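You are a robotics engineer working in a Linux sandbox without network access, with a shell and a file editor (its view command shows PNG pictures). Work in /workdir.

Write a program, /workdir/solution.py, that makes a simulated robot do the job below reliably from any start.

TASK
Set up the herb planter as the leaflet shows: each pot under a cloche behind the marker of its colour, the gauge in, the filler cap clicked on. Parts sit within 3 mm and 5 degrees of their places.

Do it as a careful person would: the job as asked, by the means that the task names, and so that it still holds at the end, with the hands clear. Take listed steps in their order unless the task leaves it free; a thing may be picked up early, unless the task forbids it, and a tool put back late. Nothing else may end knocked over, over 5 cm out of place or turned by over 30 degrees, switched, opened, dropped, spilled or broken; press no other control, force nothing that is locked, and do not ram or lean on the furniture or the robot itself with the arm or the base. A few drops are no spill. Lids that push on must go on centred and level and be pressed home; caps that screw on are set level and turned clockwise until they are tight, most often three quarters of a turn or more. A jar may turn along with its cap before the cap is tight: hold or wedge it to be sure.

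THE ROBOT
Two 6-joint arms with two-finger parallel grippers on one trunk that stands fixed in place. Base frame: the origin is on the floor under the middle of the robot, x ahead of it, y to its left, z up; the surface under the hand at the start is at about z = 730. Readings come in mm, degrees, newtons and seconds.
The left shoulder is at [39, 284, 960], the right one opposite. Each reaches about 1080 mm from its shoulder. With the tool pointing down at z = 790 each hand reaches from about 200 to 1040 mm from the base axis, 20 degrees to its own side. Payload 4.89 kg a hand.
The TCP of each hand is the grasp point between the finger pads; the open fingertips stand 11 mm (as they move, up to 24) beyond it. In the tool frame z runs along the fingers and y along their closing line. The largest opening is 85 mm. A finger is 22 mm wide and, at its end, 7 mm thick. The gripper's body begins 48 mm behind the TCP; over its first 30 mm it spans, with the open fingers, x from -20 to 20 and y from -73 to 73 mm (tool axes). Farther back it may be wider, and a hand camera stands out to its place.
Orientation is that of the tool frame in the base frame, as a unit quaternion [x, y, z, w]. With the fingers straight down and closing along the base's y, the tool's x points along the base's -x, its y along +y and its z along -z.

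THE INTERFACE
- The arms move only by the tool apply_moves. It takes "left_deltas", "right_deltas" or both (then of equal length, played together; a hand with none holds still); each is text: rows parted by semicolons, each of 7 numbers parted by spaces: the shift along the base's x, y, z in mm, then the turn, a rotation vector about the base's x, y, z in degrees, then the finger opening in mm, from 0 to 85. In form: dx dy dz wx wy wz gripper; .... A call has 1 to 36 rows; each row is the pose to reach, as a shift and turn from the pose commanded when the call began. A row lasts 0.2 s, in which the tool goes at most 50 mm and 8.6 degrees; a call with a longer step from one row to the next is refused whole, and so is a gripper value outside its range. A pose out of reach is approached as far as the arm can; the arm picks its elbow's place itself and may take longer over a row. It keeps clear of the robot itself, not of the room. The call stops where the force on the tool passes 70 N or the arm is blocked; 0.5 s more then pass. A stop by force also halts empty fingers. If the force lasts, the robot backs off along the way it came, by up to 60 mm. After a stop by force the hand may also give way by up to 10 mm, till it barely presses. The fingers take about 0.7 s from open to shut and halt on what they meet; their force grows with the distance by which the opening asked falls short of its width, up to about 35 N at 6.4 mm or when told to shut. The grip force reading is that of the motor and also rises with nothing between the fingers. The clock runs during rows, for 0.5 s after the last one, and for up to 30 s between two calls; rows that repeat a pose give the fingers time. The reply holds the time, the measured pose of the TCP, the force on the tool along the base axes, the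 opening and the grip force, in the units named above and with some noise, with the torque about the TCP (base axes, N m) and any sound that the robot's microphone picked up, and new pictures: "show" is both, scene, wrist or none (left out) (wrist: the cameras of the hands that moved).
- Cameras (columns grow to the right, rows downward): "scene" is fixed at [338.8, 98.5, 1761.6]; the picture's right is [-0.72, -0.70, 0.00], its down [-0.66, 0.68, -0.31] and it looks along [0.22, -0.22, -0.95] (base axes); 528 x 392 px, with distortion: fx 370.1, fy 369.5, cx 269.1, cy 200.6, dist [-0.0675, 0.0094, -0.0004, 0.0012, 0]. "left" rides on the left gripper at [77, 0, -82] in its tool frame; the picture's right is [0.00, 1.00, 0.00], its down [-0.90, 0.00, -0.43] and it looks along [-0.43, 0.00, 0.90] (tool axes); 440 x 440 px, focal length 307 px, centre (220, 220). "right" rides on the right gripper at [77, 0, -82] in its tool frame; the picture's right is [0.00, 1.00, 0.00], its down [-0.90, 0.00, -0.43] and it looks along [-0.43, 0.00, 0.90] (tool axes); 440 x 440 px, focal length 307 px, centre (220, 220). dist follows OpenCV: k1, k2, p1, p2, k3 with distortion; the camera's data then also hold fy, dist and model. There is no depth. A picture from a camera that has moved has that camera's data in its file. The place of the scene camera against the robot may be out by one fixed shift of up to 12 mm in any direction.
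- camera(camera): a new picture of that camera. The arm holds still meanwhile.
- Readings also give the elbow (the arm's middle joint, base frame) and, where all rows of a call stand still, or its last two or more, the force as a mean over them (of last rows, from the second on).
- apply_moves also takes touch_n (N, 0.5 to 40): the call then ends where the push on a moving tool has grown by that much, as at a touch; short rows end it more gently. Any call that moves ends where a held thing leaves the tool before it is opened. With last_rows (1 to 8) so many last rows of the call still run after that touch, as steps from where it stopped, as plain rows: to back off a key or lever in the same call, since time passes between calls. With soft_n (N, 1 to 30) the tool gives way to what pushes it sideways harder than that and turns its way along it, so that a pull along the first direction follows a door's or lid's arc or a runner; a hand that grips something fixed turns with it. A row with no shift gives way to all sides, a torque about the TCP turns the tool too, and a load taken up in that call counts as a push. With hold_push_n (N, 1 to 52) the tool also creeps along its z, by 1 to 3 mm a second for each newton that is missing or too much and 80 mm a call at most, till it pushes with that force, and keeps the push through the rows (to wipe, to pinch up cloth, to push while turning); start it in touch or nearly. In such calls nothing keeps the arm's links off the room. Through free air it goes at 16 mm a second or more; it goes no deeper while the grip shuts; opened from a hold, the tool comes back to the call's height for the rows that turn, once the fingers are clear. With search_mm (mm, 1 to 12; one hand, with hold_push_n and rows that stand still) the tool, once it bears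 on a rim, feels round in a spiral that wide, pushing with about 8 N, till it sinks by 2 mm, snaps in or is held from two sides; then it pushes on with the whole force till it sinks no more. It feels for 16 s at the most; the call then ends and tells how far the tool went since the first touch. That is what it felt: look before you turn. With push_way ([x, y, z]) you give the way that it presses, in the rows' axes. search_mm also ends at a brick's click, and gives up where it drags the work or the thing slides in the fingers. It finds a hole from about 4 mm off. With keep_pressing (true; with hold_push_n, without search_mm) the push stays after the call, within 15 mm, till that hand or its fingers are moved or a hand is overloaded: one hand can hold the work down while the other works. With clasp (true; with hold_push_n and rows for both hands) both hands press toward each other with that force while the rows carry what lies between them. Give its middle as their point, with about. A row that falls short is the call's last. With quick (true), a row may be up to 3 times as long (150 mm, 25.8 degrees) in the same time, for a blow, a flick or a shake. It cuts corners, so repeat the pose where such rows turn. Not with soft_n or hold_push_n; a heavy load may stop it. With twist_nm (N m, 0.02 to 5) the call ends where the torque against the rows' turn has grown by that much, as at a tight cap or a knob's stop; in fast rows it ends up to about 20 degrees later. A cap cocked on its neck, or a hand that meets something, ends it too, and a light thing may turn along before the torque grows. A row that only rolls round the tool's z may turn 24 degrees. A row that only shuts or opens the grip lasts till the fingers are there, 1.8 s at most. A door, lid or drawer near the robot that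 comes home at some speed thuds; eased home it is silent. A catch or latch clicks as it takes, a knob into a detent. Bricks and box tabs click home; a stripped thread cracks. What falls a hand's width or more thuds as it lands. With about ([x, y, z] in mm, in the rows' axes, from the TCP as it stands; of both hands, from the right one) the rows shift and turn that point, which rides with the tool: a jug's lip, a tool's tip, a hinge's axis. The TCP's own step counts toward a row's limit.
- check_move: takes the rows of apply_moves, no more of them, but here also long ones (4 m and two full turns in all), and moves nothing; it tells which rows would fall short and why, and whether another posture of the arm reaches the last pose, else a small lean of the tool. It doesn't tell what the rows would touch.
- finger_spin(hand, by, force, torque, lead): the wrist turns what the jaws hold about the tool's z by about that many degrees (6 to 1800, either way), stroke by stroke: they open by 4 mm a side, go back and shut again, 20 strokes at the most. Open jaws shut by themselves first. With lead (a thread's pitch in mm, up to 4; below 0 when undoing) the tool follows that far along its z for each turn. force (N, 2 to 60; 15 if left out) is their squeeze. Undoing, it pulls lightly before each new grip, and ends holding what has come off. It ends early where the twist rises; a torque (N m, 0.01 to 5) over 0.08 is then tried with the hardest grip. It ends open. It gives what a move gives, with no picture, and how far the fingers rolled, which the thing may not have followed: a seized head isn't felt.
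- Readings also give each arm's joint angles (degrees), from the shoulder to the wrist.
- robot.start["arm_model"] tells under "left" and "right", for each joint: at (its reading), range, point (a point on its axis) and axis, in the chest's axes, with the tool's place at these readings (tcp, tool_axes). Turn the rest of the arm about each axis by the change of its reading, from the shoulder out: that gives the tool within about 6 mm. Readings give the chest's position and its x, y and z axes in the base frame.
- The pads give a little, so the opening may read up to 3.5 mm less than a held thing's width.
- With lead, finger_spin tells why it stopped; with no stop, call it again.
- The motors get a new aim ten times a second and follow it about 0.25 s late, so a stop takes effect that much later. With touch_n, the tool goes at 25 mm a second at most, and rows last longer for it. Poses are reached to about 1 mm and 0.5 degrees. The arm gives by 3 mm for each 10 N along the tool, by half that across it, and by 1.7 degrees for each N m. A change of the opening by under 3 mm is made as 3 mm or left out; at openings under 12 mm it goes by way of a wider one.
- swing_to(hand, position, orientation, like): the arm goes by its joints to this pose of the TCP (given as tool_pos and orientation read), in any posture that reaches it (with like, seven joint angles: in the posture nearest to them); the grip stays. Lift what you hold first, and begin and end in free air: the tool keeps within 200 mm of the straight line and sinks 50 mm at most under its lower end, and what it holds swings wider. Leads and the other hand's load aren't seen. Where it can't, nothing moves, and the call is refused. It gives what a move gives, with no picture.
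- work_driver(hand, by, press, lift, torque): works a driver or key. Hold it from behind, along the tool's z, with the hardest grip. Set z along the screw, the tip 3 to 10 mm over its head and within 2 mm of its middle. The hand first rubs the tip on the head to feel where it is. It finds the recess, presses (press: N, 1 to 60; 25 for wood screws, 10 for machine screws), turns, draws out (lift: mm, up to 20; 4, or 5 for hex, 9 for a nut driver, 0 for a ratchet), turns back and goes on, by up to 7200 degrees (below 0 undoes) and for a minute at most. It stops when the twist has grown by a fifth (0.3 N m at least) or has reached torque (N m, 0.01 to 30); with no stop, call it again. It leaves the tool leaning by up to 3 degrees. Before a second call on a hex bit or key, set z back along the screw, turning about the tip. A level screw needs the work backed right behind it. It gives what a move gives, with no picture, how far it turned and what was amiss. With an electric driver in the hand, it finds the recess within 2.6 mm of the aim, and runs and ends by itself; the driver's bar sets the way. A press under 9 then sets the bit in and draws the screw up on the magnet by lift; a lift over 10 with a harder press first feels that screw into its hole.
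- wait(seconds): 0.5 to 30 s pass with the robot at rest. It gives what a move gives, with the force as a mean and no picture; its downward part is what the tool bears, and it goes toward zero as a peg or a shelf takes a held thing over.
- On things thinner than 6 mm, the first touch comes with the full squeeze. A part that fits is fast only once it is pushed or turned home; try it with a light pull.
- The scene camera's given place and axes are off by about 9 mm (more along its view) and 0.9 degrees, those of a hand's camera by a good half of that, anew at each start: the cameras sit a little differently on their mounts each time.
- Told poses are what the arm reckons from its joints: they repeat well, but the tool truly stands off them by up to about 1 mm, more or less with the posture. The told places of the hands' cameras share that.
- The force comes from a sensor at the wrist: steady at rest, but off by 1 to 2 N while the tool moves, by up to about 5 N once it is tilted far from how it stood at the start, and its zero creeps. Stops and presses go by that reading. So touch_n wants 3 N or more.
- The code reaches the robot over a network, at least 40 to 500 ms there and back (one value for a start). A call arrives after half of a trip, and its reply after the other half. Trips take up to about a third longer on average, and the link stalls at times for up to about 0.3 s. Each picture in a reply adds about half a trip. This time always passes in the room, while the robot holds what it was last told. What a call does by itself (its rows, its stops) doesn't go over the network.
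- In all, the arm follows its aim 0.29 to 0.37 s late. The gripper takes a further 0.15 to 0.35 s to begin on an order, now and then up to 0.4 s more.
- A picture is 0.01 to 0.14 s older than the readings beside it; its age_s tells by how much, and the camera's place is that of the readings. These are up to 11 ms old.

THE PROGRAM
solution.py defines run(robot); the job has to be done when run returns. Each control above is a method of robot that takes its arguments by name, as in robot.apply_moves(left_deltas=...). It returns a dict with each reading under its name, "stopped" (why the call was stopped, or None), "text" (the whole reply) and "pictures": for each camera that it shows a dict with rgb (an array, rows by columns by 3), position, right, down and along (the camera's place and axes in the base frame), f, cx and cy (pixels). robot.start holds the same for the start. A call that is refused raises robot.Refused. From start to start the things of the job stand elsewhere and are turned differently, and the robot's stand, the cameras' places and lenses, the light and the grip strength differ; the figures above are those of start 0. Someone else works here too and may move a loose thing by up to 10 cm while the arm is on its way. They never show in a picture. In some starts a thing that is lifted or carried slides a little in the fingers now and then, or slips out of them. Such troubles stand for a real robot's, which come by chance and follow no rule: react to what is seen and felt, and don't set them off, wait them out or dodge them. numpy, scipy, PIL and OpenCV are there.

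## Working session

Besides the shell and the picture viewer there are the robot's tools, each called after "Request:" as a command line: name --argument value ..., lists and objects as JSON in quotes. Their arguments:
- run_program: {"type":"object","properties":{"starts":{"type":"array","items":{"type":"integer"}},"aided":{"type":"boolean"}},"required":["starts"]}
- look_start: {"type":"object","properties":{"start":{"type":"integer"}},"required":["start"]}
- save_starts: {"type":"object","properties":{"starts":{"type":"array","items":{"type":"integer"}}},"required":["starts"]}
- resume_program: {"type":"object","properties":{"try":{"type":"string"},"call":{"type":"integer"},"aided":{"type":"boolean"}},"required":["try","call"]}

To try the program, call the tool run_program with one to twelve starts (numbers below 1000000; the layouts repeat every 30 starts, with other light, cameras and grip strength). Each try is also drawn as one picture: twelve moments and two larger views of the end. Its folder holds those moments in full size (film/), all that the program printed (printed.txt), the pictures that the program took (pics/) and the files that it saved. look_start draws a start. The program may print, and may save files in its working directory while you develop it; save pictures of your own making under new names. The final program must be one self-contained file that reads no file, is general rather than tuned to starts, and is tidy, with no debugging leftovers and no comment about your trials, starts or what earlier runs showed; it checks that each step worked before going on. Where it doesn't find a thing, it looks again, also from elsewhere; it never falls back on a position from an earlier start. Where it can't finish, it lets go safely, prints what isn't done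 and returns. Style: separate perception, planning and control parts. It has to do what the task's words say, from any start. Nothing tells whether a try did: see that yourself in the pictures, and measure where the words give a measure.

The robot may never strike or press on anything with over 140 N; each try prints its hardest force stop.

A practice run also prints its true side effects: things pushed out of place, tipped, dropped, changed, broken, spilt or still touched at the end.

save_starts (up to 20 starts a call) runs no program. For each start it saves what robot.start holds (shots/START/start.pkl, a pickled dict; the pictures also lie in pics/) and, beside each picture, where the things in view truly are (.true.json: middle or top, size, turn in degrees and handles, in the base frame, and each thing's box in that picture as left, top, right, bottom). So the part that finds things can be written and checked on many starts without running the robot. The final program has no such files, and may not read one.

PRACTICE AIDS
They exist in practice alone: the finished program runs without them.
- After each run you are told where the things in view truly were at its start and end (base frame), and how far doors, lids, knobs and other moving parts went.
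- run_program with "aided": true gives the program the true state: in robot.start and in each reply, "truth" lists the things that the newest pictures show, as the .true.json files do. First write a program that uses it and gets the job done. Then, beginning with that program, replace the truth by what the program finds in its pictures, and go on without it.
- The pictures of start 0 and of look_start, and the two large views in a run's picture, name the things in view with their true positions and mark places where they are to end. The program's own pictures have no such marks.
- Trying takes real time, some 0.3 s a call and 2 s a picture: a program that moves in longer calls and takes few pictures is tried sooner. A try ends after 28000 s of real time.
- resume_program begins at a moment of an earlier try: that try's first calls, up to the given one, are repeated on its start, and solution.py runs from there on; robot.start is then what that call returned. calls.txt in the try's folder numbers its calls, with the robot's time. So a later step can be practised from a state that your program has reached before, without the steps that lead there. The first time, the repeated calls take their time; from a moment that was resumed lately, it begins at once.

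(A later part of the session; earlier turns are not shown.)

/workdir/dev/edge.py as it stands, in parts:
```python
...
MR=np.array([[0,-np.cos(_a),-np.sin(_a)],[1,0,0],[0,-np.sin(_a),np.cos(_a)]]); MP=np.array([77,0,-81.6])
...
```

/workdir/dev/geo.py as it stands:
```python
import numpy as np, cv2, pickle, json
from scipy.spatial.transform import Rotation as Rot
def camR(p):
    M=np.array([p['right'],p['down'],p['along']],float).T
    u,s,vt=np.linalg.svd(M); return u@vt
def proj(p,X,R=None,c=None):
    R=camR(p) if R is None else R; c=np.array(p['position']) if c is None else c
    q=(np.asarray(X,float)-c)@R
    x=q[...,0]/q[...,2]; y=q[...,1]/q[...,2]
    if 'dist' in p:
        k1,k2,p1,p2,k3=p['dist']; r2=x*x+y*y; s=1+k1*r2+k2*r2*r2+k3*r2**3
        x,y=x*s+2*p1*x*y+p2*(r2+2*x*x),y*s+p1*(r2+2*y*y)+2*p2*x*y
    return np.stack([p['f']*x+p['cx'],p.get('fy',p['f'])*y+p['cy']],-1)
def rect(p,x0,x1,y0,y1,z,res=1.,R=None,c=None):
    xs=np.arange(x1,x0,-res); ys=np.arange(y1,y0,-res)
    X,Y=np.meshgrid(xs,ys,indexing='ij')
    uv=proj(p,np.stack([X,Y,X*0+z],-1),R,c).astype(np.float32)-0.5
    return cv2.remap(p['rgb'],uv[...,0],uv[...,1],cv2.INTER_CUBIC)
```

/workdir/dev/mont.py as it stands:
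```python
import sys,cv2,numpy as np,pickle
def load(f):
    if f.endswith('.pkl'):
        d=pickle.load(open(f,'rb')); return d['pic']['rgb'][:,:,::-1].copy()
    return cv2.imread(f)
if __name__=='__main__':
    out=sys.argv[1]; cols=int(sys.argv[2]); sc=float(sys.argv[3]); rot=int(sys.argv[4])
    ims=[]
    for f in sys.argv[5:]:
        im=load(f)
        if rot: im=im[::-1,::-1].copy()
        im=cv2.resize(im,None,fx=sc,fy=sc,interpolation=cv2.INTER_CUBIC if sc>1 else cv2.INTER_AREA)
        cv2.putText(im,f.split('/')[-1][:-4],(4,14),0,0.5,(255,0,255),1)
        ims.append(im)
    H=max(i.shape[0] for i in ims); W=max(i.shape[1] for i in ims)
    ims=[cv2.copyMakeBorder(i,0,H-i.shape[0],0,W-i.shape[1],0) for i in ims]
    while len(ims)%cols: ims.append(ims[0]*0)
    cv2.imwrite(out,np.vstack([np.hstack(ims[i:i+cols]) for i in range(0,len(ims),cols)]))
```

View /workdir/pics/m1.png

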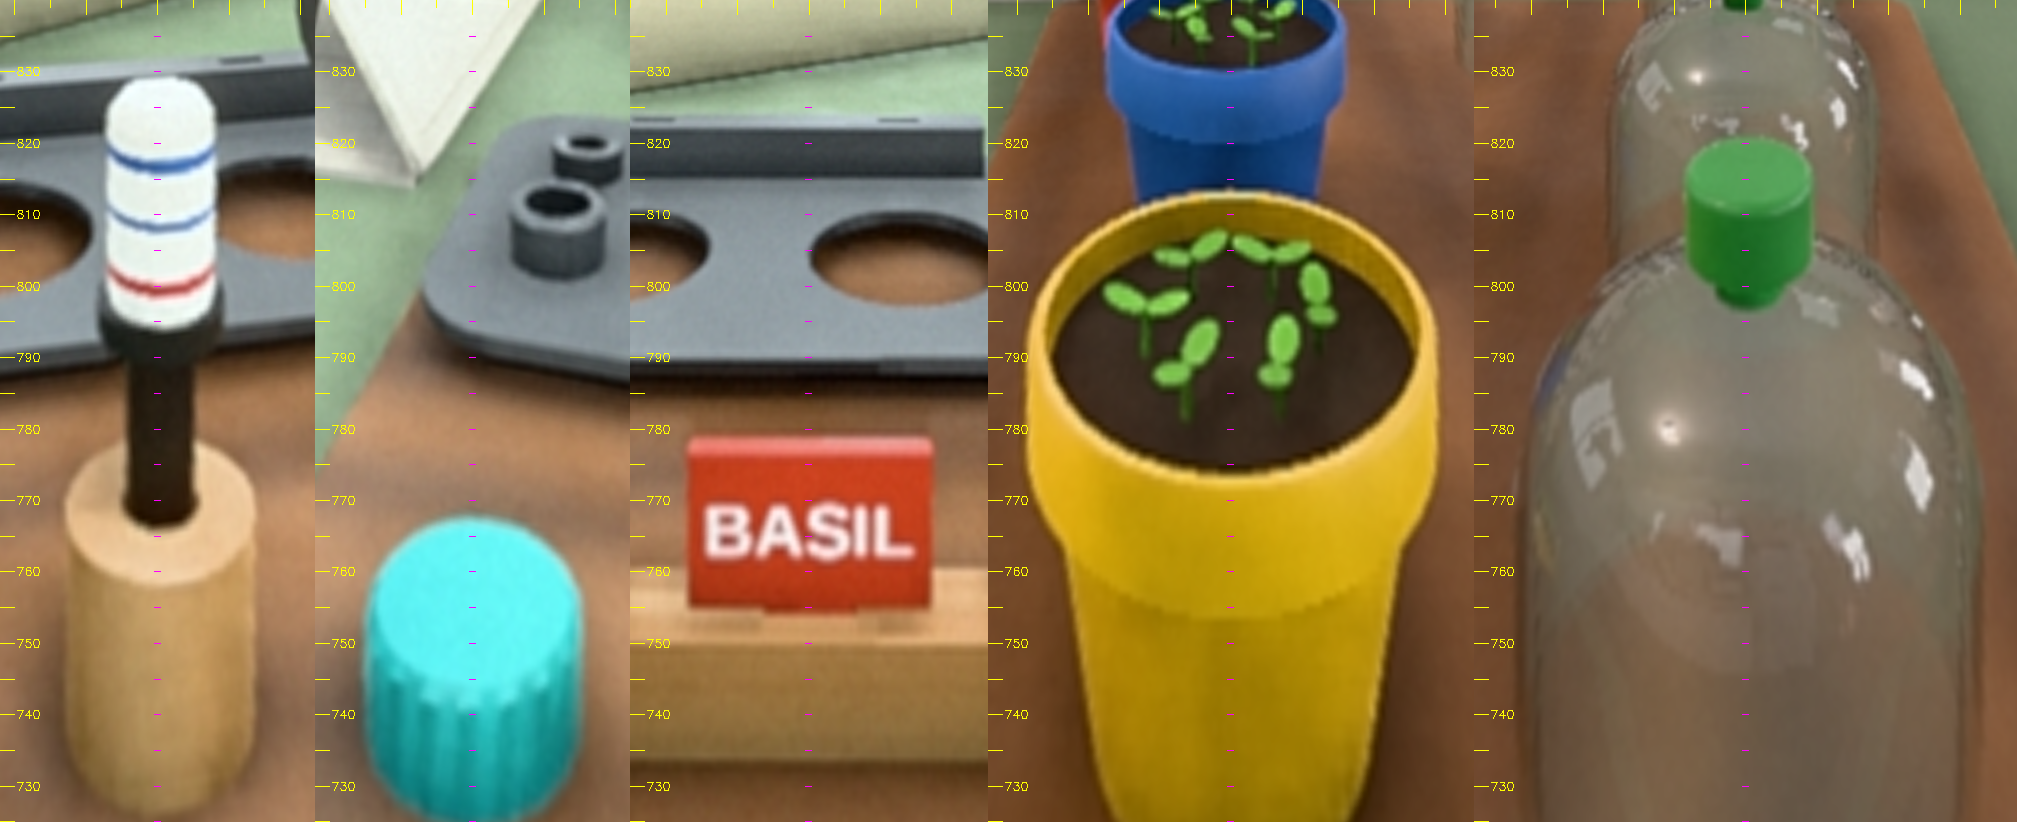

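```bash
cd /workdir
mkdir -p dev/src; cat > dev/build.sh <<'EOF'
#!/bin/bash
cd /workdir
python3 - "$@" <<'PY'
import sys,glob
parts=[open(f).read().strip('\n') for f in sorted(glob.glob('dev/src/*.py'))+sys.argv[1:]]
open('solution.py','w').write('\n\n\n'.join(parts)+'\n')
PY
python3 -c "import ast;ast.parse(open('/workdir/solution.py').read())"
EOF
chmod +x dev/build.sh
cat > dev/src/00_head.py <<'EOF'
"""Sets up the herb planter in the order of its leaflet.

The trough is drawn to a free place that both arms reach. The deck, the filler
cap, the pots, the markers, the gauge and the cloches then go on one by one.
Each part is measured with a hand camera where it stands, again in the fingers
and once more at its place. Lengths are in mm, angles in degrees, forces in N;
a pose is a 4 x 4 matrix.
"""
import itertools
from dataclasses import dataclass, field

import cv2
import numpy as np
from scipy.ndimage import gaussian_filter1d
from scipy.optimize import least_squares
from scipy.spatial.transform import Rotation


# =============================================================================
# Geometry
# =============================================================================

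UP = np.array([0.0, 0.0, 1.0])
inv = np.linalg.inv
norm = np.linalg.norm


def shift(x=0.0, y=0.0, z=0.0):
    pose = np.eye(4)
    pose[:3, 3] = x, y, z
    return pose


def turn(x=0.0, y=0.0, z=0.0):
    """The pose of a rotation vector."""
    pose = np.eye(4)
    pose[:3, :3] = cv2.Rodrigues(np.radians([x, y, z], dtype=float))[0]
    return pose


def nudge(six):
    """The pose of a shift followed by a rotation vector."""
    pose = turn(*six[3:])
    pose[:3, 3] = six[:3]
    return pose


def rotvec(pose):
    return Rotation.from_matrix(pose[:3, :3]).as_rotvec(degrees=True)


def apply(pose, points):
    return np.asarray(points, float) @ pose[:3, :3].T + pose[:3, 3]


def origin(pose):
    return pose[:3, 3].copy()


def yaw_of(pose):
    return np.degrees(np.arctan2(pose[1, 0], pose[0, 0]))


def tilt_of(pose):
    return np.degrees(np.arccos(np.clip(pose[2, 2], -1, 1)))


def wrap(angle, period=360.0):
    return (angle + period / 2) % period - period / 2


def unit(vectors):
    return vectors / np.maximum(norm(vectors, axis=-1, keepdims=True), 1e-9)


def ring(radius, z=0.0, centre=(0.0, 0.0), count=48):
    angle = np.arange(count) * 2 * np.pi / count
    return np.c_[centre[0] + radius * np.cos(angle), centre[1] + radius * np.sin(angle), np.full(count, z)]


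def lathe(*profile, centre=(0.0, 0.0)):
    """The corners of a round solid, from (radius, z) pairs."""
    return np.vstack([ring(radius, z, centre) for radius, z in profile])


def box(x, y, z):
    """The corners of a box, from its three ranges."""
    return np.array(list(itertools.product(x, y, z)), float)


def rounded_rectangle(half_x, half_y, radius, z=0.0):
    angle = np.radians(np.linspace(0, 90, 7))
    arc = np.c_[half_x - radius + radius * np.cos(angle), half_y - radius + radius * np.sin(angle)]
    outline = np.vstack([arc, arc[::-1] * [-1, 1], -arc, arc[::-1] * [1, -1]])
    return np.c_[outline, np.full(len(outline), z)]


def resample(polygon, spacing):
    """Evenly spaced points on a closed polygon, and its direction at each."""
    closed = np.vstack([polygon, polygon[:1]])
    steps = np.diff(closed, axis=0)
    lengths = norm(steps, axis=1)
    ends = np.cumsum(lengths)
    count = max(8, int(ends[-1] / spacing))
    along = (np.arange(count) + 0.5) * ends[-1] / count
    side = np.searchsorted(ends, along)
    share = 1 - (ends[side] - along) / lengths[side]
    return closed[side] + share[:, None] * steps[side], unit(steps[side])
EOF
cat > dev/src/10_model.py <<'EOF'
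# =============================================================================
# The kit and the hand, by their dimensions
# =============================================================================

TABLE_Z = 730.0
BOARD_Z = TABLE_Z + 10.0
COLOURS = ("red", "yellow", "blue")

# The trough's frame lies in the middle of its foot, the deck's in the middle
# of its top face, with the filler neck toward +x and the rail toward -y.
HALF_LENGTH, HALF_WIDTH, CORNER = 145.0, 55.0, 22.0
TROUGH_HEIGHT, TROUGH_WALL = 58.0, 6.0
DECK_PLATE, DECK_HEIGHT = 4.0, 11.0
HOLE_X, HOLE_Y, HOLE_RADIUS = (-92.0, -16.0, 60.0), 10.0, 25.5
NECK, NECK_TOP = (117.0, 22.0), 12.0
SOCKET, SOCKET_TOP = (117.0, -20.0), 8.0
RAIL_X, RAIL_Y, RAIL_HALF, RAIL_TOP = (-118.0, 86.0), -42.0, 6.0, 16.0


@dataclass(eq=False)
class Kind:
    """A small part. Its frame lies in the middle of its foot."""
    pieces: list            # convex solids of the part's own colour, which make its outline
    height: float
    radius: float
    stands_at: float        # height of its foot before it is picked
    grip_z: float           # height of the fingertips on it
    grip_width: float
    round: bool = True


CAP = Kind([lathe((14.8, 0), (14.8, 15.7), (14.0, 16.6))], 16.6, 15.0, BOARD_Z, 4.0, 30.0)
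POT = Kind([lathe((28, 40), (28, 53.4), (27.4, 54)), lathe((19, 0), (24.5, 40))], 56.0, 28.0, BOARD_Z, 43.0, 56.0)
MARKER = Kind([box((-17, 17), (-1.5, 1.5), (15, 37))], 37.0, 17.0, BOARD_Z + 1, 20.0, 3.0, round=False)
GAUGE = Kind([lathe((7.5, 59), (7.5, 84), (6.5, 86), (4.5, 87))], 87.0, 9.0, BOARD_Z, 63.0, 15.0)
CLOCHE = Kind([lathe((9, 66), (9, 75), (8.2, 76))], 76.0, 32.5, BOARD_Z, 65.0, 18.0)

DOWN = np.diag([-1.0, 1.0, -1.0, 1.0])
MOUNT = shift(77.0, 0.0, -81.6) @ turn(y=-25.48) @ turn(z=90.0)
PAD_LENGTH, PAD_HALF = 37.5, 11.0


def tip_reach(gap):
    """How far the fingertips stand beyond the TCP at this opening."""
    link = 57.15
    return -32.9 + link * np.sqrt(1 - ((gap / 2 - 5.5) / link) ** 2)


def hand_boxes(gap):
    """Boxes in the tool frame that hold the hand, each as its lowest and highest corner."""
    tip, half = tip_reach(gap), gap / 2
    one_side = [((-11, half, tip - 8), (11, half + 7, tip)),
                ((-11, half, tip - 38), (11, half + 13, tip - 8)),
                ((-19.5, half + 1, tip - 56), (19.5, half + 34, tip - 35)),
                ((-19.5, min(half, 6), -95), (19.5, min(half + 46, 73), tip - 56))]
    mirrored = [((low[0], -high[1], low[2]), (high[0], -low[1], high[2])) for low, high in one_side]
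    body = [((-20, -42, -80), (20, 42, -48)), ((-38, -38, -200), (38, 38, -72)),
            ((-58, -22, -115), (-35, 22, -72)), ((68, -17, -112), (106, 17, -73))]
    return np.array(one_side + mirrored + body, float)
EOF
cat > dev/src/20_view.py <<'EOF'
# =============================================================================
# Perception
# =============================================================================

class View:
    """A picture and the geometry of its camera.

    `mount` is the hand camera's offset from its told place; the array is shared
    by all views of one hand, so a better calibration improves them all.
    """

    def __init__(self, picture, mount=None, gap=None):
        self.rgb = np.asarray(picture["rgb"])[..., :3].astype(np.float32)
        axes = np.array([picture["right"], picture["down"], picture["along"]], float).T
        self.told = shift(*picture["position"])
        self.told[:3, :3] = Rotation.from_matrix(axes).as_matrix()
        self.tool = self.told @ inv(MOUNT)
        self.mount, self.gap = mount, gap
        self.focal = np.array([picture["f"], picture.get("fy", picture["f"])], float)
        self.centre = np.array([picture["cx"], picture["cy"]], float) - 0.5
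        self.dist = np.array(picture.get("dist", np.zeros(5)), float)
        self._cues = {}

    def camera(self, mount=None):
        mount = self.mount if mount is None else mount
        return self.told if mount is None else self.told @ nudge(mount)

    def project(self, points, mount=None):
        camera = self.camera(mount)
        local = (points - camera[:3, 3]) @ camera[:3, :3]
        flat = local[..., :2] / np.maximum(local[..., 2:], 1.0)
        if self.dist.any():
            square = np.minimum((flat ** 2).sum(-1, keepdims=True), 2.0)
            flat = flat * (1 + self.dist[0] * square + self.dist[1] * square ** 2)
        return flat * self.focal + self.centre

    def on_plane(self, pixel, z):
        """The point at height z that shows at this pixel."""
        flat = cv2.undistortPoints(((np.asarray(pixel, float) - self.centre) / self.focal).reshape(1, 1, 2),
                                   np.eye(3), self.dist).ravel()
        camera = self.camera()
        ray = camera[:3, :3] @ np.r_[flat, 1.0]
        return origin(camera) + ray * (z - camera[2, 3]) / min(ray[2], -1e-3)

    def inside(self, pixels, margin=3.0):
        size = np.array(self.rgb.shape[1::-1])
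        return ((pixels > margin) & (pixels < size - 1 - margin)).all(-1)

    def behind_hand(self, points, margin=0.6):
        """Which points the camera's own hand hides."""
        if self.gap is None:
            return np.zeros(len(points), bool)
        to_tool = inv(self.tool)
        eye = apply(to_tool, origin(self.camera()))
        rays = apply(to_tool, points) - eye
        rays = np.where(abs(rays) < 1e-9, 1e-9, rays)[:, None]
        boxes = hand_boxes(self.gap)[:8]
        low, high = (boxes[:, 0] - margin - eye) / rays, (boxes[:, 1] + margin - eye) / rays
        enter, leave = np.minimum(low, high).max(2), np.maximum(low, high).min(2)
        return ((enter < leave) & (enter < 1) & (leave > 0)).any(1)

    def cue(self, name):
        """An image in which things of this colour are bright; "rgb" is the picture itself."""
        if name not in self._cues:
            self._cues[name] = self.rgb if name == "rgb" else colour_cue(self.rgb, name)
        return self._cues[name]


def colour_cue(rgb, name):
    r, g, b = rgb[..., 0], rgb[..., 1], rgb[..., 2]
    return {"red": lambda: r - 2.0 * g + 0.6 * b,
            "yellow": lambda: 1.5 * g - 0.4 * r - 1.3 * b,
            "blue": lambda: b - r,
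            "teal": lambda: 0.5 * (g + b) - r + 0.5 * (b - g),
            "green": lambda: g - 0.7 * r - 0.6 * b,
            "white": lambda: 0.5 * (r + b),
            "dark": lambda: -(r + g + b) / 3}[name]().astype(np.float32)


@dataclass
class Edges:
    """Points on the edges of a shape, with the edges' directions and outward sides."""
    points: np.ndarray
    along: np.ndarray
    outward: np.ndarray
    cue: str = "rgb"

    def where(self, keep):
        return Edges(self.points[keep], self.along[keep], self.outward[keep], self.cue)


def level_edges(polygon, spacing, cue="rgb"):
    """The edges of a level polygon whose corners run anticlockwise."""
    points, along = resample(polygon, spacing)
    return Edges(points, along, np.cross(along, UP), cue)


def line_edges(start, end, count, outward, cue="rgb"):
    start, end = np.array(start, float), np.array(end, float)
    points = start + (np.arange(count)[:, None] + 0.5) / count * (end - start)
    return Edges(points, np.tile(unit(end - start), (count, 1)), np.tile(np.array(outward, float), (count, 1)), cue)


def facing(edges, eye):
    """How squarely the wall under each edge point faces the eye."""
    return (unit(eye - edges.points) * edges.outward).sum(1)


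def outline_edges(pieces, eye, cue, spacing=1.5):
    """The outline of convex pieces as it shows from the eye."""
    sight = unit(np.vstack(pieces).mean(0) - eye)
    across = np.linalg.svd(sight[None])[2][1:]

    def flat(points):
        return (1000 * (points - eye) @ across.T / ((points - eye) @ sight)[:, None]).astype(np.float32)

    hulls = [piece[cv2.convexHull(flat(piece), returnPoints=False).ravel()] for piece in pieces]
    result = []
    for hull in hulls:
        points, along = resample(hull, spacing)
        outward = unit(np.cross(along, points - eye))
        outward *= np.sign(((points - hull.mean(0)) * outward).sum(1))[:, None]
        keep = np.ones(len(points), bool)
        for other in hulls:
            if other is not hull:
                contour = flat(other)
                keep &= [cv2.pointPolygonTest(contour, tuple(map(float, p)), False) < 0
                         for p in flat(points + 0.8 * outward)]
        result.append(Edges(points, along, outward, cue).where(keep))
    return result


def deck_edges(eye, filled=()):
    """The deck's crisp edges, but for the places that are already filled."""
    outline = level_edges(rounded_rectangle(HALF_LENGTH, HALF_WIDTH, CORNER), 6.0)
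    x, y = outline.points[:, 0], outline.points[:, 1]
    behind_rail = (y < -50) & (x > RAIL_X[0] - 25) & (x < RAIL_X[1] + 25) & (eye[1] > RAIL_Y + 0.25 * eye[2])
    result = [outline.where((facing(outline, eye) < 0.05) & ~behind_rail)]
    lower = level_edges(rounded_rectangle(HALF_LENGTH, HALF_WIDTH, CORNER, -DECK_PLATE), 6.0)
    if "trough" in filled:
        lower.cue = "dark"
        result.append(lower.where(facing(lower, eye) > 0.15))
    rail = level_edges(box(RAIL_X, (RAIL_Y - RAIL_HALF, RAIL_Y + RAIL_HALF), (RAIL_TOP,))[[0, 2, 3, 1]], 8.0)
    result.append(rail.where(facing(rail, eye) > 0.15))
    for index, hole_x in enumerate(HOLE_X):
        if ("pot", index) not in filled:
            hole = level_edges(ring(HOLE_RADIUS, 0.0, (hole_x, HOLE_Y)), 4.0)
            result.append(hole.where(facing(hole, eye) > -0.05))
        if ("marker", index) not in filled:
            for side in (-1, 1):
                edge_x, edge_y = hole_x + 6.2 * side, RAIL_Y + 1.7 * side
                result.append(line_edges((hole_x - 4.5, edge_y, RAIL_TOP), (hole_x + 4.5, edge_y, RAIL_TOP),
                                         5, (0, side, 0), "dark"))
                result.append(line_edges((edge_x, RAIL_Y - 0.8, RAIL_TOP), (edge_x, RAIL_Y + 0.8, RAIL_TOP),
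                                         3, (side, 0, 0), "dark"))
    if "cap" not in filled:
        result.append(level_edges(ring(7.65, NECK_TOP, NECK), 2.5, "dark"))
    if "gauge" not in filled:
        result.append(level_edges(ring(5.2, SOCKET_TOP, SOCKET), 2.0, "dark"))
    return result


def trough_edges(eye):
    rim = level_edges(rounded_rectangle(HALF_LENGTH, HALF_WIDTH, CORNER, TROUGH_HEIGHT), 4.0, "white")
    return [rim.where(facing(rim, eye) < 0.0)]


def finger_edges(gap):
    """The edges of the pads of the open fingers, in the tool frame."""
    tip = tip_reach(gap)
    result = []
    for side in (-1, 1):
        y = side * gap / 2
        result += [line_edges((-10.7, y, tip - 33), (-10.7, y, tip - 9), 16, (-1, 0, 0), "dark"),
                   line_edges((-5, y, tip), (5, y, tip), 10, (0, 0, 1), "dark"),
                   line_edges((11.2, y + side * 1.4, tip - 34), (11.2, y + side * 1.4, tip - 9), 10,
                              (0, side, 0), "dark"),
                   line_edges((11.2, y + side * 1.5, tip - 3.3), (11.2, y + side * 5.5, tip - 3.3), 6, (0, 0, 1))]
    return result


@dataclass
class Matches:
    """Edge points of a shape and where a picture shows them."""
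    view: View
    points: np.ndarray
    pixels: np.ndarray
    normals: np.ndarray
    sought: int

    def errors(self, pose, mount=None):
        return ((self.view.project(apply(pose, self.points), mount) - self.pixels) * self.normals).sum(1)


def match_edges(view, groups, pose, reach, hidden=None):
    """Seeks each edge point within `reach` pixels across its edge."""
    step = 0.25
    offsets = np.arange(-reach - 1.5, reach + 1.51, step)
    found, sought = [(np.zeros((0, 3)), np.zeros((0, 2)), np.zeros((0, 2)))], 0
    for edges in groups:
        placed = apply(pose, edges.points)
        keep = view.inside(view.project(placed))
        if hidden is not None and keep.any():
            keep &= ~hidden(view, placed)
        edges = edges.where(keep)
        if not keep.any():
            continue
        pixels = view.project(placed[keep])
        along = unit(view.project(apply(pose, edges.points + 0.1 * edges.along)) - pixels)
        normals = along[:, ::-1] * [-1, 1]
        outward = view.project(apply(pose, edges.points + 0.1 * edges.outward)) - pixels
        normals *= np.where((normals * outward).sum(1) < 0, -1, 1)[:, None]
        profile = 0
        for aside in (-0.8, 0.0, 0.8):
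            grid = ((pixels + aside * along)[:, None] + offsets[:, None] * normals[:, None]).astype(np.float32)
            profile = profile + cv2.remap(view.cue(edges.cue), grid[..., 0], grid[..., 1], cv2.INTER_CUBIC,
                                          borderMode=cv2.BORDER_REPLICATE) / 3
        slope = gaussian_filter1d(profile, 2.4, axis=1, order=1, mode="nearest") / step
        slope = norm(slope, axis=2) / 1.5 if edges.cue == "rgb" else -slope
        middle = slope[:, 1:-1]
        peaks = (middle >= slope[:, :-2]) & (middle > slope[:, 2:]) & (abs(offsets[1:-1]) <= reach)
        best = np.where(peaks, middle * np.exp(-0.5 * (offsets[1:-1] / reach) ** 2), 0).argmax(1)
        rows = np.arange(len(best))
        before, peak, after = (slope[rows, best + k] for k in range(3))
        place = offsets[best + 1] + step * 0.5 * (before - after) / np.minimum(before - 2 * peak + after, -1e-6)
        good = peaks[rows, best] & (peak > 4.0)
        found.append((edges.points[good], (pixels + place[:, None] * normals)[good], normals[good]))
        sought += len(pixels)
    return Matches(view, *(np.vstack(column) for column in zip(*found)), sought)


@dataclass
class Fit:
    pose: np.ndarray
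    share: float    # of the edge points in view, how many were found where the pose puts them
    count: int


def fit_shape(shape, views, guess, leeway, reaches=(8, 5, 3, 2, 1.5), hidden=View.behind_hand):
    """The pose near `guess` at which the shape's edges lie on those in the pictures.

    `shape` gives the edges for an eye in the shape's frame; `leeway` tells how far
    the pose is expected to shift along and turn about each of its own axes.
    """
    change, leeway = np.zeros(6), np.array(leeway, float)
    for reach in reaches:
        pose = guess @ nudge(change)
        matches = [match_edges(view, shape(apply(inv(pose), origin(view.camera()))), pose, reach, hidden)
                   for view in views]
        for _ in range(4):
            def errors(six):
                return np.concatenate([match.errors(guess @ nudge(six)) for match in matches])

            error = errors(change)
            slopes = np.array([(errors(change + 0.01 * axis) - error) / 0.01 for axis in np.eye(6)]).T
            weight = 1 / (1 + (error / (0.3 * reach)) ** 2)
            change = change - np.linalg.solve(slopes.T @ (weight[:, None] * slopes) + np.diag(leeway ** -2),
                                              slopes.T @ (weight * error) + change / leeway ** 2)
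    pose = guess @ nudge(change)
    count = int(sum((abs(match.errors(pose)) < 0.9).sum() for match in matches))
    return Fit(pose, count / max(1, sum(match.sought for match in matches)), count)


def seek_fingers(views):
    """A first calibration of a hand camera, from where the open fingers show."""
    view = views[0]
    light = cv2.GaussianBlur(np.log(np.mean([v.rgb.mean(2) for v in views], axis=0) + 20), (0, 0), 1.5)
    groups = [edges for edges in finger_edges(view.gap) if edges.cue == "dark"]
    points = np.vstack([edges.points for edges in groups])
    outward = np.vstack([edges.outward for edges in groups])
    steps = np.arange(-14.0, 14.1, 1.0)
    trials = np.array(list(itertools.product(steps, steps, steps[::2])))
    moved = trials @ view.told[:3, :3].T

    def brightness(side):
        pixels = view.project(apply(view.tool, points + side * outward)[None] - moved[:, None], np.zeros(6))
        pixels = pixels.astype(np.float32)
        return cv2.remap(light, pixels[..., 0], pixels[..., 1], cv2.INTER_LINEAR, borderMode=cv2.BORDER_REPLICATE)

    contrast = np.minimum(brightness(1.0) - brightness(-1.0), 0.5).sum(1)
    view.mount[:] = np.r_[trials[contrast.argmax()], 0, 0, 0]
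    calibrate(views, reaches=(5, 3, 2, 1.5))


def calibrate(finger_views, deck_views=(), deck=None, filled=(), reaches=(3, 2, 1.5)):
    """Refines a hand camera's mount from its open fingers and from views of the deck at rest.

    Returns the deck's pose under the new calibration.
    """
    mount = finger_views[0].mount
    leeway = np.array([10, 10, 10, 0.5, 0.5, 0.5, 10, 10, 3, 0.3, 0.3, 3])
    for reach in reaches:
        fingers = [match_edges(view, finger_edges(view.gap), view.tool, reach) for view in finger_views]
        decks = [match_edges(view, deck_edges(apply(inv(deck), origin(view.camera())), filled), deck, reach,
                             View.behind_hand) for view in deck_views]
        finger_weight = (0.6 if decks else 1.0) / np.sqrt(len(fingers))

        def errors(values):
            return np.concatenate(
                [finger_weight * match.errors(match.view.tool, values[:6]) for match in fingers]
                + [match.errors(deck @ nudge(values[6:]), values[:6]) for match in decks] + [0.3 * values / leeway])

        values = least_squares(errors, np.r_[mount, np.zeros(6)], loss="cauchy", f_scale=0.25 * reach).x
        mount[:] = values[:6]
        if decks:
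            deck = deck @ nudge(values[6:])
    return deck
EOF
cat > dev/src/40_kin.py <<'EOF'
# =============================================================================
# Planning
# =============================================================================

class Kinematics:
    """Tells in which posture an arm reaches a pose, from the robot's model of it."""
    MARGIN = np.array([8.0, 8.0, 12.0, 8.0, 8.0, 6.0])

    def __init__(self, start, side):
        model = start["arm_model"][side]
        chest = shift(*start["chest position"])
        chest[:3, :3] = np.array(start["chest axes"]).T
        self.used = [i for i, axis in enumerate(model["axis"]) if any(axis)]
        self.axes = unit(np.array(model["axis"])[self.used] @ chest[:3, :3].T)
        self.points = apply(chest, np.array(model["point"])[self.used])
        self.home = np.array(model["at"])[self.used]
        limits = np.array(model["range"])[self.used]
        self.low, self.high = limits[:, 0] + self.MARGIN, limits[:, 1] - self.MARGIN
        tool = shift(*model["tcp"])
        tool[:3, :3] = np.array(model["tool_axes"]).T
        self.tool = chest @ tool
        self.base = self.points[0]

    def _forward(self, angles):
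        pose, axes, points = np.eye(4), [], []
        for axis, point, angle in zip(self.axes, self.points, angles - self.home):
            axes.append(pose[:3, :3] @ axis)
            points.append(apply(pose, point))
            joint = turn(*(axis * angle))
            joint[:3, 3] = point - joint[:3, :3] @ point
            pose = pose @ joint
        return pose @ self.tool, np.array(axes), np.array(points)

    def solve(self, target):
        """The joint angles for this pose of the TCP, or None where it is out of easy reach."""
        angles = self.home.copy()
        for _ in range(25):
            pose, axes, points = self._forward(angles)
            error = np.r_[target[:3, 3] - pose[:3, 3], 200 * np.cross(pose[:3, 2], target[:3, 2])]
            if norm(error) < 0.5:
                roll = rotvec(target @ inv(pose)) @ axes[5]
                angles[5] = wrap(angles[5] + roll)
                return angles if self.low[5] <= angles[5] <= self.high[5] else None
            spin = axes[:5] - np.outer(axes[:5] @ pose[:3, 2], pose[:3, 2])
            slopes = np.c_[np.cross(axes[:5], pose[:3, 3] - points[:5]), 200 * spin].T
            change = np.degrees(np.linalg.solve(slopes.T @ slopes + 25 * np.eye(5), slopes.T @ error))
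            change /= max(1.0, abs(change).max() / 25)
            moved = np.clip(angles[:5] + change, self.low[:5], self.high[:5])
            if abs(moved - angles[:5]).max() < 0.002:
                break
            angles[:5] = moved
        return None

    def heading(self, point):
        """The direction in which the arm points to reach this point."""
        return np.degrees(np.arctan2(point[1] - self.base[1], point[0] - self.base[0]))
EOF
cat > dev/src/60_arm.py <<'EOF'
# =============================================================================
# Control
# =============================================================================

class Setback(Exception):
    """A step did not go as it should; the message tells how."""


class Arm:
    """One arm with its gripper and camera."""

    def __init__(self, robot, side):
        self.robot, self.side = robot, side
        self.kinematics = Kinematics(robot.start, side)
        self.mount = np.zeros(6)
        self.opening = 85.0
        self._read(robot.start)

    def _read(self, reply):
        self.reply = reply
        self.pose = shift(*reply[self.side + "_tool_pos"])
        self.pose[:3, :3] = Rotation.from_quat(reply[self.side + "_orientation"]).as_matrix()
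        self.gap = float(reply[self.side + "_finger_gap"])
        self.force = np.array(reply.get(self.side + "_mean force", reply[self.side + "_contact_force"]), float)
        self.joints = np.array(reply[self.side + "_joint angles"], float)[self.kinematics.used]
        return reply

    def send(self, rows, **options):
        """Plays rows of a shift and a turn; returns why the call was stopped, if it was."""
        text = "; ".join(" ".join("%.3f" % value for value in (*row, self.opening)) for row in rows)
        return self._read(self.robot.apply_moves(**{self.side + "_deltas": text}, **options))["stopped"]

    def look(self):
        picture = self.robot.camera(camera=self.side)["pictures"][self.side]
        return View(picture, self.mount, self.gap)

    def move(self, target, step=40.0, **options):
        """Goes to a pose in a straight line, rolling the way that the wrist allows."""
        start = self.pose
        travel = origin(target) - origin(start)
        yaw = wrap(yaw_of(target @ inv(start)))
        goal = self.kinematics.solve(target) if abs(yaw) > 45 else None
        if goal is not None:
            swing = (goal[0] - self.joints[0]) * self.kinematics.axes[0][2]
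            roll = (goal[5] - self.joints[5]) * np.sign(self.kinematics.axes[5][2])
            yaw += 360 * round((swing + roll - yaw) / 360)
        lean = rotvec(turn(z=-yaw) @ target @ inv(start))
        count = int(np.ceil(1.3 * max(norm(travel) / step, (abs(yaw) + norm(lean)) / min(8.0, step / 4), 0.1)))
        shares = np.interp(np.arange(1, count + 1) / count, (0, 0.15, 0.85, 1), (0, 0.06, 0.94, 1))
        done = 0.0
        for begin in range(0, count, 20):
            base = turn(z=done * yaw) @ turn(*(done * lean))
            rows = [np.r_[(share - done) * travel, rotvec(turn(z=share * yaw) @ turn(*(share * lean)) @ inv(base))]
                    for share in shares[begin:begin + 20]]
            done = shares[begin:begin + 20][-1]
            stopped = self.send(rows + rows[-1:] * (done == 1.0), **options)
            if stopped:
                return stopped
        return None

    def settle(self, target, tolerance=0.15):
        """Goes to a pose close by and takes out what the arm misses it by."""
        for _ in range(4):
            if norm(origin(target) - origin(self.pose)) < tolerance and norm(rotvec(target @ inv(self.pose))) < 0.2:
                return
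            self.move(target, step=15.0)

    def slide(self, travel, step=10.0, **options):
        """Shifts the tool from where it is commanded to be."""
        count = min(35, max(1, int(np.ceil(norm(travel) / step))))
        rows = [np.r_[np.array(travel, float) * (k + 1) / count, 0, 0, 0] for k in range(count)]
        return self.send(rows + rows[-1:], **options)

    def grip(self, opening):
        self.opening = float(np.clip(opening, 0, 85))
        return self.send([np.zeros(6)] * 3)
EOF
cat > dev/t1.py <<'EOF'
import sys; sys.path.insert(0,'/workdir'); sys.path.insert(0,'/workdir/dev')
from solution import *
import pickle,glob,time
import edge
g,cals,off=pickle.load(open('/workdir/dev/ba1.pkl','rb'))
print(abs(MOUNT[:3,:3]-edge.MR).max(), [round(tip_reach(g),1) for g in (85,60,40,20,0)])
for i,(s,h,d) in enumerate([(s,h,d) for s,d in((0,645),(7,695),(29,695)) for h in('left','right')]):
    m=np.zeros(6); st=pickle.load(open(f'/workdir/shots/{s}/start.pkl','rb'))
    t=time.time(); v0=View(st['pictures'][h],m,st[h+'_finger_gap']); seek_fingers([v0]); 
    ref=np.r_[edge.MR.T@cals[i,:3],cals[i,3:6]]
    print(s,h,(m-ref).round(2),round(time.time()-t,2))
    vs=[View(pickle.load(open(f,'rb'))['pic'],m,v0.gap) for f in sorted(glob.glob(f'/workdir/runs/005_start{s}/{h}_v*.pkl'))]
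    t=time.time(); f=fit_shape(deck_edges,vs[:1],shift(d+4,3,751)@turn(z=2),(10,10,1,.3,.3,5)); print('  fit',f.pose[:3,3].round(2),round(yaw_of(f.pose),2),round(f.share,2),f.count,round(time.time()-t,2))
    use=[vs[k] for k in(0,4,9)]
    t=time.time(); D=calibrate(use,use,f.pose); print('  cal',(m-ref).round(2),(D[:3,3]-[d,0,751]-cals[i,6:9]).round(2),round(time.time()-t,2))
    fs=[fit_shape(deck_edges,[v],D,(10,10,1,.3,.3,5),(3,2,1.5)) for v in vs]; print('  sd',np.std([f.pose[:3,3] for f in fs],0).round(2),np.round([f.share for f in fs],2))
k=Kinematics(st,'left'); t=time.time()
for p in ([650,150,950],[950,100,770],[940,120,770],[400,0,800]): print(k.solve(shift(*p)@turn(z=-90)@DOWN))
print(time.time()-t)
EOF
dev/build.sh; python3 dev/t1.py
```

```text
4.5594777593915836e-05 [np.float64(10.7), np.float64(18.7), np.float64(22.4), np.float64(24.1), np.float64(24.0)]
0 left [-0.05 -0.5   0.99 -0.12  0.06 -0.02] 0.19
  fit [645.95  -0.   751.68] 0.15 0.99 236 0.05
  cal [ 0.32 -0.27  0.82  0.02 -0.11  0.08] [-0.09 -0.03 -0.88] 0.15
  sd [0.13 0.14 0.18] [0.98 1.   0.99 0.98 1.   1.   1.   1.   0.99 1.   0.99]
0 right [-0.39 -0.13 -0.19 -0.1   0.15 -0.2 ] 0.13
  fit [6.4544e+02 3.4000e-01 7.5116e+02] 0.15 1.0 250 0.05
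  cal [ 0.04  0.02 -0.74 -0.06  0.01 -0.03] [-0.19  0.08  0.78] 0.15
  sd [0.17 0.15 0.11] [1.   1.   1.   1.   1.   1.   1.   1.   0.99 1.   1.  ]
7 left [-0.18  0.3   0.55  0.18  0.03 -0.05] 0.13
  fit [ 6.9431e+02 -6.8000e-01  7.5005e+02] -0.04 1.0 266 0.05
  cal [-0.06 -0.04  0.56  0.04 -0.01  0.01] [-0.09 -0.07 -0.53] 0.14
  sd [0.13 0.1  0.15] [1.   1.   0.99 1.   0.99 0.98 1.   1.   1.   1.   1.  ]
7 right [-0.51  0.62 -0.29  0.03  0.17 -0.18] 0.13
  fit [ 6.9458e+02 -5.8000e-01  7.5060e+02] 0.29 1.0 279 0.06
  cal [-0.18  0.44 -0.33  0.06  0.04 -0.13] [-0.02  0.02  0.47] 0.15
  sd [0.11 0.16 0.14] [1.   1.   0.99 1.   0.99 0.99 1.   0.99 1.   1.   0.99]
29 left [-0.08  0.21 -0.14  0.07  0.06 -0.02] 0.16
  fit [6.9496e+02 1.0000e-02 7.5099e+02] 0.14 1.0 248 0.05
  cal [ 0.14 -0.04 -0.52 -0.08 -0.05  0.04] [-0.01 -0.06  0.57] 0.14
  sd [0.1  0.18 0.17] [1.   1.   0.98 1.   0.98 0.98 0.99 1.   1.   0.99 0.99]
29 right [ 1.47  0.17 -0.31  0.11 -0.47  0.57] 0.12
  fit [694.89  -0.89 751.09] -0.61 1.0 268 0.05
  cal [ 0.31  0.21 -0.48 -0.01 -0.08  0.12] [ 0.02 -0.16  0.43] 0.15
  sd [0.12 0.12 0.14] [0.99 0.98 0.98 0.97 0.98 1.   1.   0.99 0.99 0.98 0.98]
[ 12.67047045  24.3153495   89.01249422 113.32477961  90.0003307
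 -77.31380201]
None
None
[ 36.6495758   24.56362023 116.3934419  140.95374103  90.00035944
 -53.33469666]
0.01189422607421875
```

```bash
cd /workdir; cat > dev/rec.py <<'EOF'
import pickle as _pk
_look=Arm.look; _N=[0]
def _rec_look(self,name=None):
    o=self.robot.camera(camera=self.side); pic=o["pictures"][self.side]
    _N[0]+=1
    _pk.dump(dict(pic=pic,mount=self.mount.copy(),gap=self.gap,side=self.side,truth=o.get('truth')),open('%s.pkl'%(name or 'v%03d'%_N[0]),'wb'))
    self.truth=o.get('truth')
    return View(pic,self.mount,self.gap)
Arm.look=_rec_look
def P(T): return '(%.2f %.2f %.2f yaw %.2f tilt %.2f)'%(*T[:3,3],yaw_of(T),tilt_of(T))
def S(a,tag=''):
    r=a.reply; snd=[l for l in r['text'].split('\n') if not l.startswith(('left_','right_','chest','time','left ','right '))]
    print(tag,a.pose[:3,3].round(1),'F',a.force,'gap',a.gap,r[a.side+'_finger_force'],[s[:110] for s in snd])
EOF
cat > dev/exp1.py <<'EOF'
def tr(a,name):
    return [(t['centre'],t['yaw'],t['tilt'],t['foot_top_z']) for t in (a.truth or []) if name in t['name']]
def run(robot):
    L,R=Arm(robot,'left'),Arm(robot,'right')
    T={}
    for t in robot.start['truth']: T.setdefault(t['name'],[]).append(t)
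    for a in (L,R): seek_fingers([View(robot.start['pictures'][a.side],a.mount,a.gap)])
    park={L:shift(450,550,1000)@DOWN,R:shift(450,-550,1000)@DOWN}
    L.move(park[L])
    t=T['planter trough'][0]; tp=shift(*t['centre'][:2],730)@turn(z=wrap(t['yaw'],180))
    R.move(tp@shift(20,0,190)@DOWN)
    f=fit_shape(trough_edges,[R.look('trough0')],tp,(10,10,1,.3,.3,5)); print('trough',P(f.pose),f.share,f.count); tp=f.pose
    G=shift(0,-52,58-22+24)@DOWN
    R.opening=30; R.move(tp@shift(z=50)@G); R.move(tp@G,15); R.grip(0); S(R,'trough grip')
    d=T['planter deck'][0]; dx=d['centre'][0]
    R.slide((0,0,15),5); R.move(shift(dx-270,tp[1,3],745)@turn(z=yaw_of(tp))@G,25)
    R.move(shift(dx-270,tp[1,3],745)@turn(z=90)@G,25)
    site=shift(dx-270,-50,730)@turn(z=90)
    R.move(shift(z=15)@site@G,25); R.slide((0,0,-16),4); S(R,'down'); R.grip(30); R.slide((0,0,120),30); R.opening=85; R.move(park[R])
    dp=shift(*d['centre'][:2],751)@turn(z=d['yaw'])
    vs=[]
    for y in (90,0,-90):
        L.move(dp@shift(0,0,115)@turn(z=y)@DOWN); vs.append(L.look())
    dp=fit_shape(deck_edges,vs[1:2],dp,(10,10,1,.3,.3,5)).pose
    dp=calibrate(vs,vs,dp); print('deck',P(dp),L.mount.round(2))
    site=site@turn(z=180)
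    L.move(site@shift(30,0,200)@DOWN)
    f=fit_shape(trough_edges,[L.look('trough1')],site,(10,10,1,.3,.3,5)); print('trough',P(f.pose),f.share,f.count,tr(L,'trough')); site=f.pose
    G=shift(0,RAIL_Y,3+24)@DOWN
    L.opening=35; L.move(shift(z=130)@dp@G); L.move(shift(z=40)@dp@G); L.look('deck_pre'); L.move(dp@G,15); L.settle(dp@G); S(L,'at rail'); L.grip(0); S(L,'rail grip')
    v=L.look('deck_grip'); f=fit_shape(deck_edges,[v],dp,(3,3,3,3,3,3)); print('in hand',P(inv(v.tool@DOWN)@f.pose),f.share,f.count)
    L.slide((0,0,90),15); S(L,'lifted')
    v=L.look('deck_up'); f=fit_shape(deck_edges,[v],L.pose@inv(G),(3,3,3,3,3,3)); print('in hand',P(inv(v.tool@DOWN)@f.pose),f.share,f.count)
    goal=site@shift(z=62)
    L.move(shift(z=40)@goal@G,30)
    v=L.look('deck_over'); f=fit_shape(deck_edges,[v],L.pose@inv(G),(3,3,3,3,3,3)); print('in hand',P(inv(v.tool@DOWN)@f.pose),f.share,f.count)
    H=inv(f.pose)@v.tool
    f=fit_shape(trough_edges,[v],site,(3,3,1,.3,.3,2)); print('trough',P(f.pose),f.share,f.count)
    L.move(shift(z=14)@goal@H,15); L.settle(shift(z=14)@goal@H); S(L,'hover'); L.look('deck_hover')
    for k in range(9):
        L.slide((0,0,-2)); S(L,'  deck z %.1f'%(L.pose@inv(H))[2,3])
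        if L.force[2]>6: break
    L.look('deck_down'); L.grip(35); S(L); L.slide((0,0,80),20); L.opening=85
    L.move(goal@shift(0,0,115)@DOWN); v=L.look('deck_on'); f=fit_shape(deck_edges,[v],goal,(5,5,5,3,3,3)); print('deck on',P(f.pose),f.share,f.count,tr(L,'deck'),tr(L,'trough'))
    L.move(goal@shift(0,0,115)@turn(z=90)@DOWN); L.look('deck_on2')
    L.move(goal@shift(0,-100,40)@turn(z=90)@turn(y=-40)@DOWN); L.look('deck_side')
    L.move(goal@shift(0,0,115)@DOWN)
EOF
dev/build.sh dev/rec.py dev/exp1.py
```

```text
(no output)
```

Request:
run_program --starts '[0]' --aided true

```text
start 0: the program crashed; ended at 0 s after 0 calls; force stops 0; side effects: none; picture: runs/006_start0/film.png
truly, at the start (base frame, mm): planter trough middle [624.0, -266.0, 759.0], turned -151.0 degrees; planter deck middle [645.0, 0.0, 753.0], turned 0.0 degrees; red basil pot middle [739.0, -476.0, 768.0], turned -42.0 degrees; red basil marker middle [573.0, 122.0, 759.0], turned 0.0 degrees; cloche middle [550.0, -605.0, 778.0], turned -90.0 degrees; yellow chives pot middle [550.0, -495.0, 768.0], turned -90.0 degrees; yellow chives marker middle [618.0, 122.0, 759.0], turned 0.0 degrees; cloche middle [645.0, -605.0, 778.0], turned -90.0 degrees; blue parsley pot middle [645.0, -495.0, 768.0], turned -90.0 degrees; blue parsley marker middle [528.0, 122.0, 759.0], turned 0.0 degrees; cloche middle [740.0, -605.0, 778.0], turned -90.0 degrees; water gauge middle [685.0, 122.0, 783.0], turned -90.0 degrees; filler cap middle [755.0, 122.0, 748.0], turned -90.0 degrees; planter deck board middle [645.0, 50.0, 750.0], turned -90.0 degrees; leaflet middle [910.0, -250.0, 863.0], turned -90.0 degrees; herb pot board middle [645.0, -550.0, 735.0], turned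 -90.0 degrees
truly, at the end (base frame, mm): planter trough middle [624.0, -266.0, 759.0], turned -151.0 degrees; planter deck middle [645.0, 0.0, 753.0], turned 0.0 degrees; red basil pot middle [739.0, -476.0, 768.0], turned -42.0 degrees; red basil marker middle [573.0, 122.0, 759.0], turned 0.0 degrees; cloche middle [550.0, -605.0, 778.0], turned -90.0 degrees; yellow chives pot middle [550.0, -495.0, 768.0], turned -90.0 degrees; yellow chives marker middle [618.0, 122.0, 759.0], turned 0.0 degrees; cloche middle [645.0, -605.0, 778.0], turned -90.0 degrees; blue parsley pot middle [645.0, -495.0, 768.0], turned -90.0 degrees; blue parsley marker middle [528.0, 122.0, 759.0], turned 0.0 degrees; cloche middle [740.0, -605.0, 778.0], turned -90.0 degrees; water gauge middle [685.0, 122.0, 783.0], turned -90.0 degrees; filler cap middle [755.0, 122.0, 748.0], turned -90.0 degrees; planter deck board middle [645.0, 50.0, 750.0], turned -90.0 degrees; leaflet middle [910.0, -250.0, 863.0], turned -90.0 degrees; herb pot board middle [645.0, -550.0, 735.0], turned -90.0 degrees
Traceback (most recent call last):
  File "solution.py", line 640, in run
    L.move(park[L])
    ~~~~~~^^^^^^^^^
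  File "solution.py", line 594, in move
    stopped = self.send(rows + rows[-1:] * (done == 1.0), **options)
                               ~~~~~~~~~~^~~~~~~~~~~~~~~
TypeError: can't multiply sequence by non-int of type 'numpy.bool'
```

```bash
cd /workdir; sed -i 's/rows + rows\[-1:\] \* (done == 1.0)/rows + rows[-1:] * int(done == 1.0)/' dev/src/60_arm.py; dev/build.sh dev/rec.py dev/exp1.py
```

```text
(no output)
```

Request:
run_program --starts '[0]' --aided true

```text
start 0: the program ran to its end; ended at 111 s after 61 calls; force stops 0; side effects: none; picture: runs/007_start0/film.png
truly, at the start (base frame, mm): planter trough middle [624.0, -266.0, 759.0], turned -151.0 degrees; planter deck middle [645.0, 0.0, 753.0], turned 0.0 degrees; red basil pot middle [739.0, -476.0, 768.0], turned -42.0 degrees; red basil marker middle [573.0, 122.0, 759.0], turned 0.0 degrees; cloche middle [550.0, -605.0, 778.0], turned -90.0 degrees; yellow chives pot middle [550.0, -495.0, 768.0], turned -90.0 degrees; yellow chives marker middle [618.0, 122.0, 759.0], turned 0.0 degrees; cloche middle [645.0, -605.0, 778.0], turned -90.0 degrees; blue parsley pot middle [645.0, -495.0, 768.0], turned -90.0 degrees; blue parsley marker middle [528.0, 122.0, 759.0], turned 0.0 degrees; cloche middle [740.0, -605.0, 778.0], turned -90.0 degrees; water gauge middle [685.0, 122.0, 783.0], turned -90.0 degrees; filler cap middle [755.0, 122.0, 748.0], turned -90.0 degrees; planter deck board middle [645.0, 50.0, 750.0], turned -90.0 degrees; leaflet middle [910.0, -250.0, 863.0], turned -90.0 degrees; herb pot board middle [645.0, -550.0, 735.0], turned -90.0 degrees
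truly, at the end (base frame, mm): planter trough middle [375.0, -51.0, 759.0], turned -90.0 degrees; planter deck middle [375.0, -51.0, 794.0], turned -90.0 degrees; red basil pot middle [739.0, -476.0, 768.0], turned -42.0 degrees; cloche middle [550.0, -605.0, 778.0], turned -90.0 degrees; yellow chives pot middle [550.0, -495.0, 768.0], turned -90.0 degrees; yellow chives marker middle [618.0, 122.0, 759.0], turned 0.0 degrees; cloche middle [645.0, -605.0, 778.0], turned -90.0 degrees; blue parsley pot middle [645.0, -495.0, 768.0], turned -90.0 degrees; blue parsley marker middle [528.0, 122.0, 759.0], turned 0.0 degrees; cloche middle [740.0, -605.0, 778.0], turned -90.0 degrees; water gauge middle [685.0, 122.0, 783.0], turned -90.0 degrees; filler cap middle [755.0, 122.0, 748.0], turned -90.0 degrees; herb pot board middle [645.0, -550.0, 735.0], turned -90.0 degrees; planter deck board middle [645.0, 50.0, 750.0], turned -90.0 degrees
trough (624.78 -265.82 729.68 yaw 28.87 tilt 0.05) 1.0 138
trough grip [ 649.9 -311.3  789.2] F [-0.24  0.97  0.92] gap 6.0 34.3 []
down [427.4 -50.6 789.7] F [ 0.2  0.5 -6.1] gap 6.0 35.0 []
deck (645.62 -0.26 751.21 yaw -0.13 tilt 0.08) [-4.95  6.37  2.66  0.05 -0.24  0.12]
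trough (375.90 -50.92 730.07 yaw -90.14 tilt 0.07) 1.0 135 [([375.0, -51.0, 759.0], -90.0, 0, [730.0, 788.0])]
at rail [645.7 -42.2 778. ] F [ 0.6  0.3 -0.5] gap 35.2 0.0 []
rail grip [645.7 -42.3 778.1] F [ 0.43  0.12 -0.12] gap 12.0 35.0 []
in hand (-0.19 41.98 -26.50 yaw 0.08 tilt 0.62) 0.9577464788732394 68
lifted [645.4 -42.  868.5] F [ 0.5  0.5 -2.1] gap 12.0 34.5 []
in hand (-0.15 42.08 -26.56 yaw -0.12 tilt 0.58) 0.8732394366197183 62
in hand (-0.26 41.97 -26.53 yaw -0.13 tilt 0.64) 0.9142857142857143 64
trough (375.15 -50.92 730.02 yaw -89.86 tilt 0.08) 0.24561403508771928 14
hover [333.6 -51.3 831.5] F [ 0.8  0.6 -1.3] gap 12.0 35.1 []
  deck z 803.9 [333.6 -51.3 830.1] F [ 0.8  0.4 -1.9] gap 12.0 34.4 []
  deck z 801.5 [333.4 -51.2 827.7] F [ 0.2  0.3 -1.7] gap 12.0 34.7 []
  deck z 799.3 [333.3 -51.3 825.5] F [-0.2  0.3 -1.4] gap 12.0 34.9 []
  deck z 797.7 [333.4 -51.3 823.9] F [ 0.1 -0.2 -1.2] gap 12.0 34.6 []
  deck z 795.2 [333.5 -51.3 821.4] F [ 0.   0.4 -1.4] gap 12.0 34.7 []
  deck z 793.8 [333.3 -51.5 820. ] F [-0.2 -0.1 -1.5] gap 12.0 35.0 []
  deck z 792.3 [333.3 -51.6 818.6] F [ 0.  -0.4  3. ] gap 12.0 34.6 []
  deck z 792.4 [333.3 -51.6 818.6] F [-0.7  0.8  6.1] gap 12.0 34.5 []
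 [333.1 -51.5 818.5] F [-0.02  0.44  0.38] gap 35.2 0.1 []
deck on (375.65 -51.46 792.04 yaw -90.22 tilt 0.36) 0.9959016393442623 243 [([375.0, -51.0, 794.0], -90.0, 0, [781.0, 808.0]), ([645.0, 50.0, 750.0], -90.0, 0, [730.0, 770.0])] [([375.0, -51.0, 759.0], -90.0, 0, [730.0, 788.0])]
```

```bash
cd /workdir; d=runs/007_start0; python3 dev/mont.py pics/m1.png 4 0.9 1 $d/trough0.pkl $d/trough1.pkl $d/deck_pre.pkl $d/deck_up.pkl $d/deck_over.pkl $d/deck_down.pkl $d/deck_on.pkl $d/deck_side.pkl; tail -2 $d/calls.txt
```

```text
60 109.5 s apply_moves
61 110.9 s apply_moves
```

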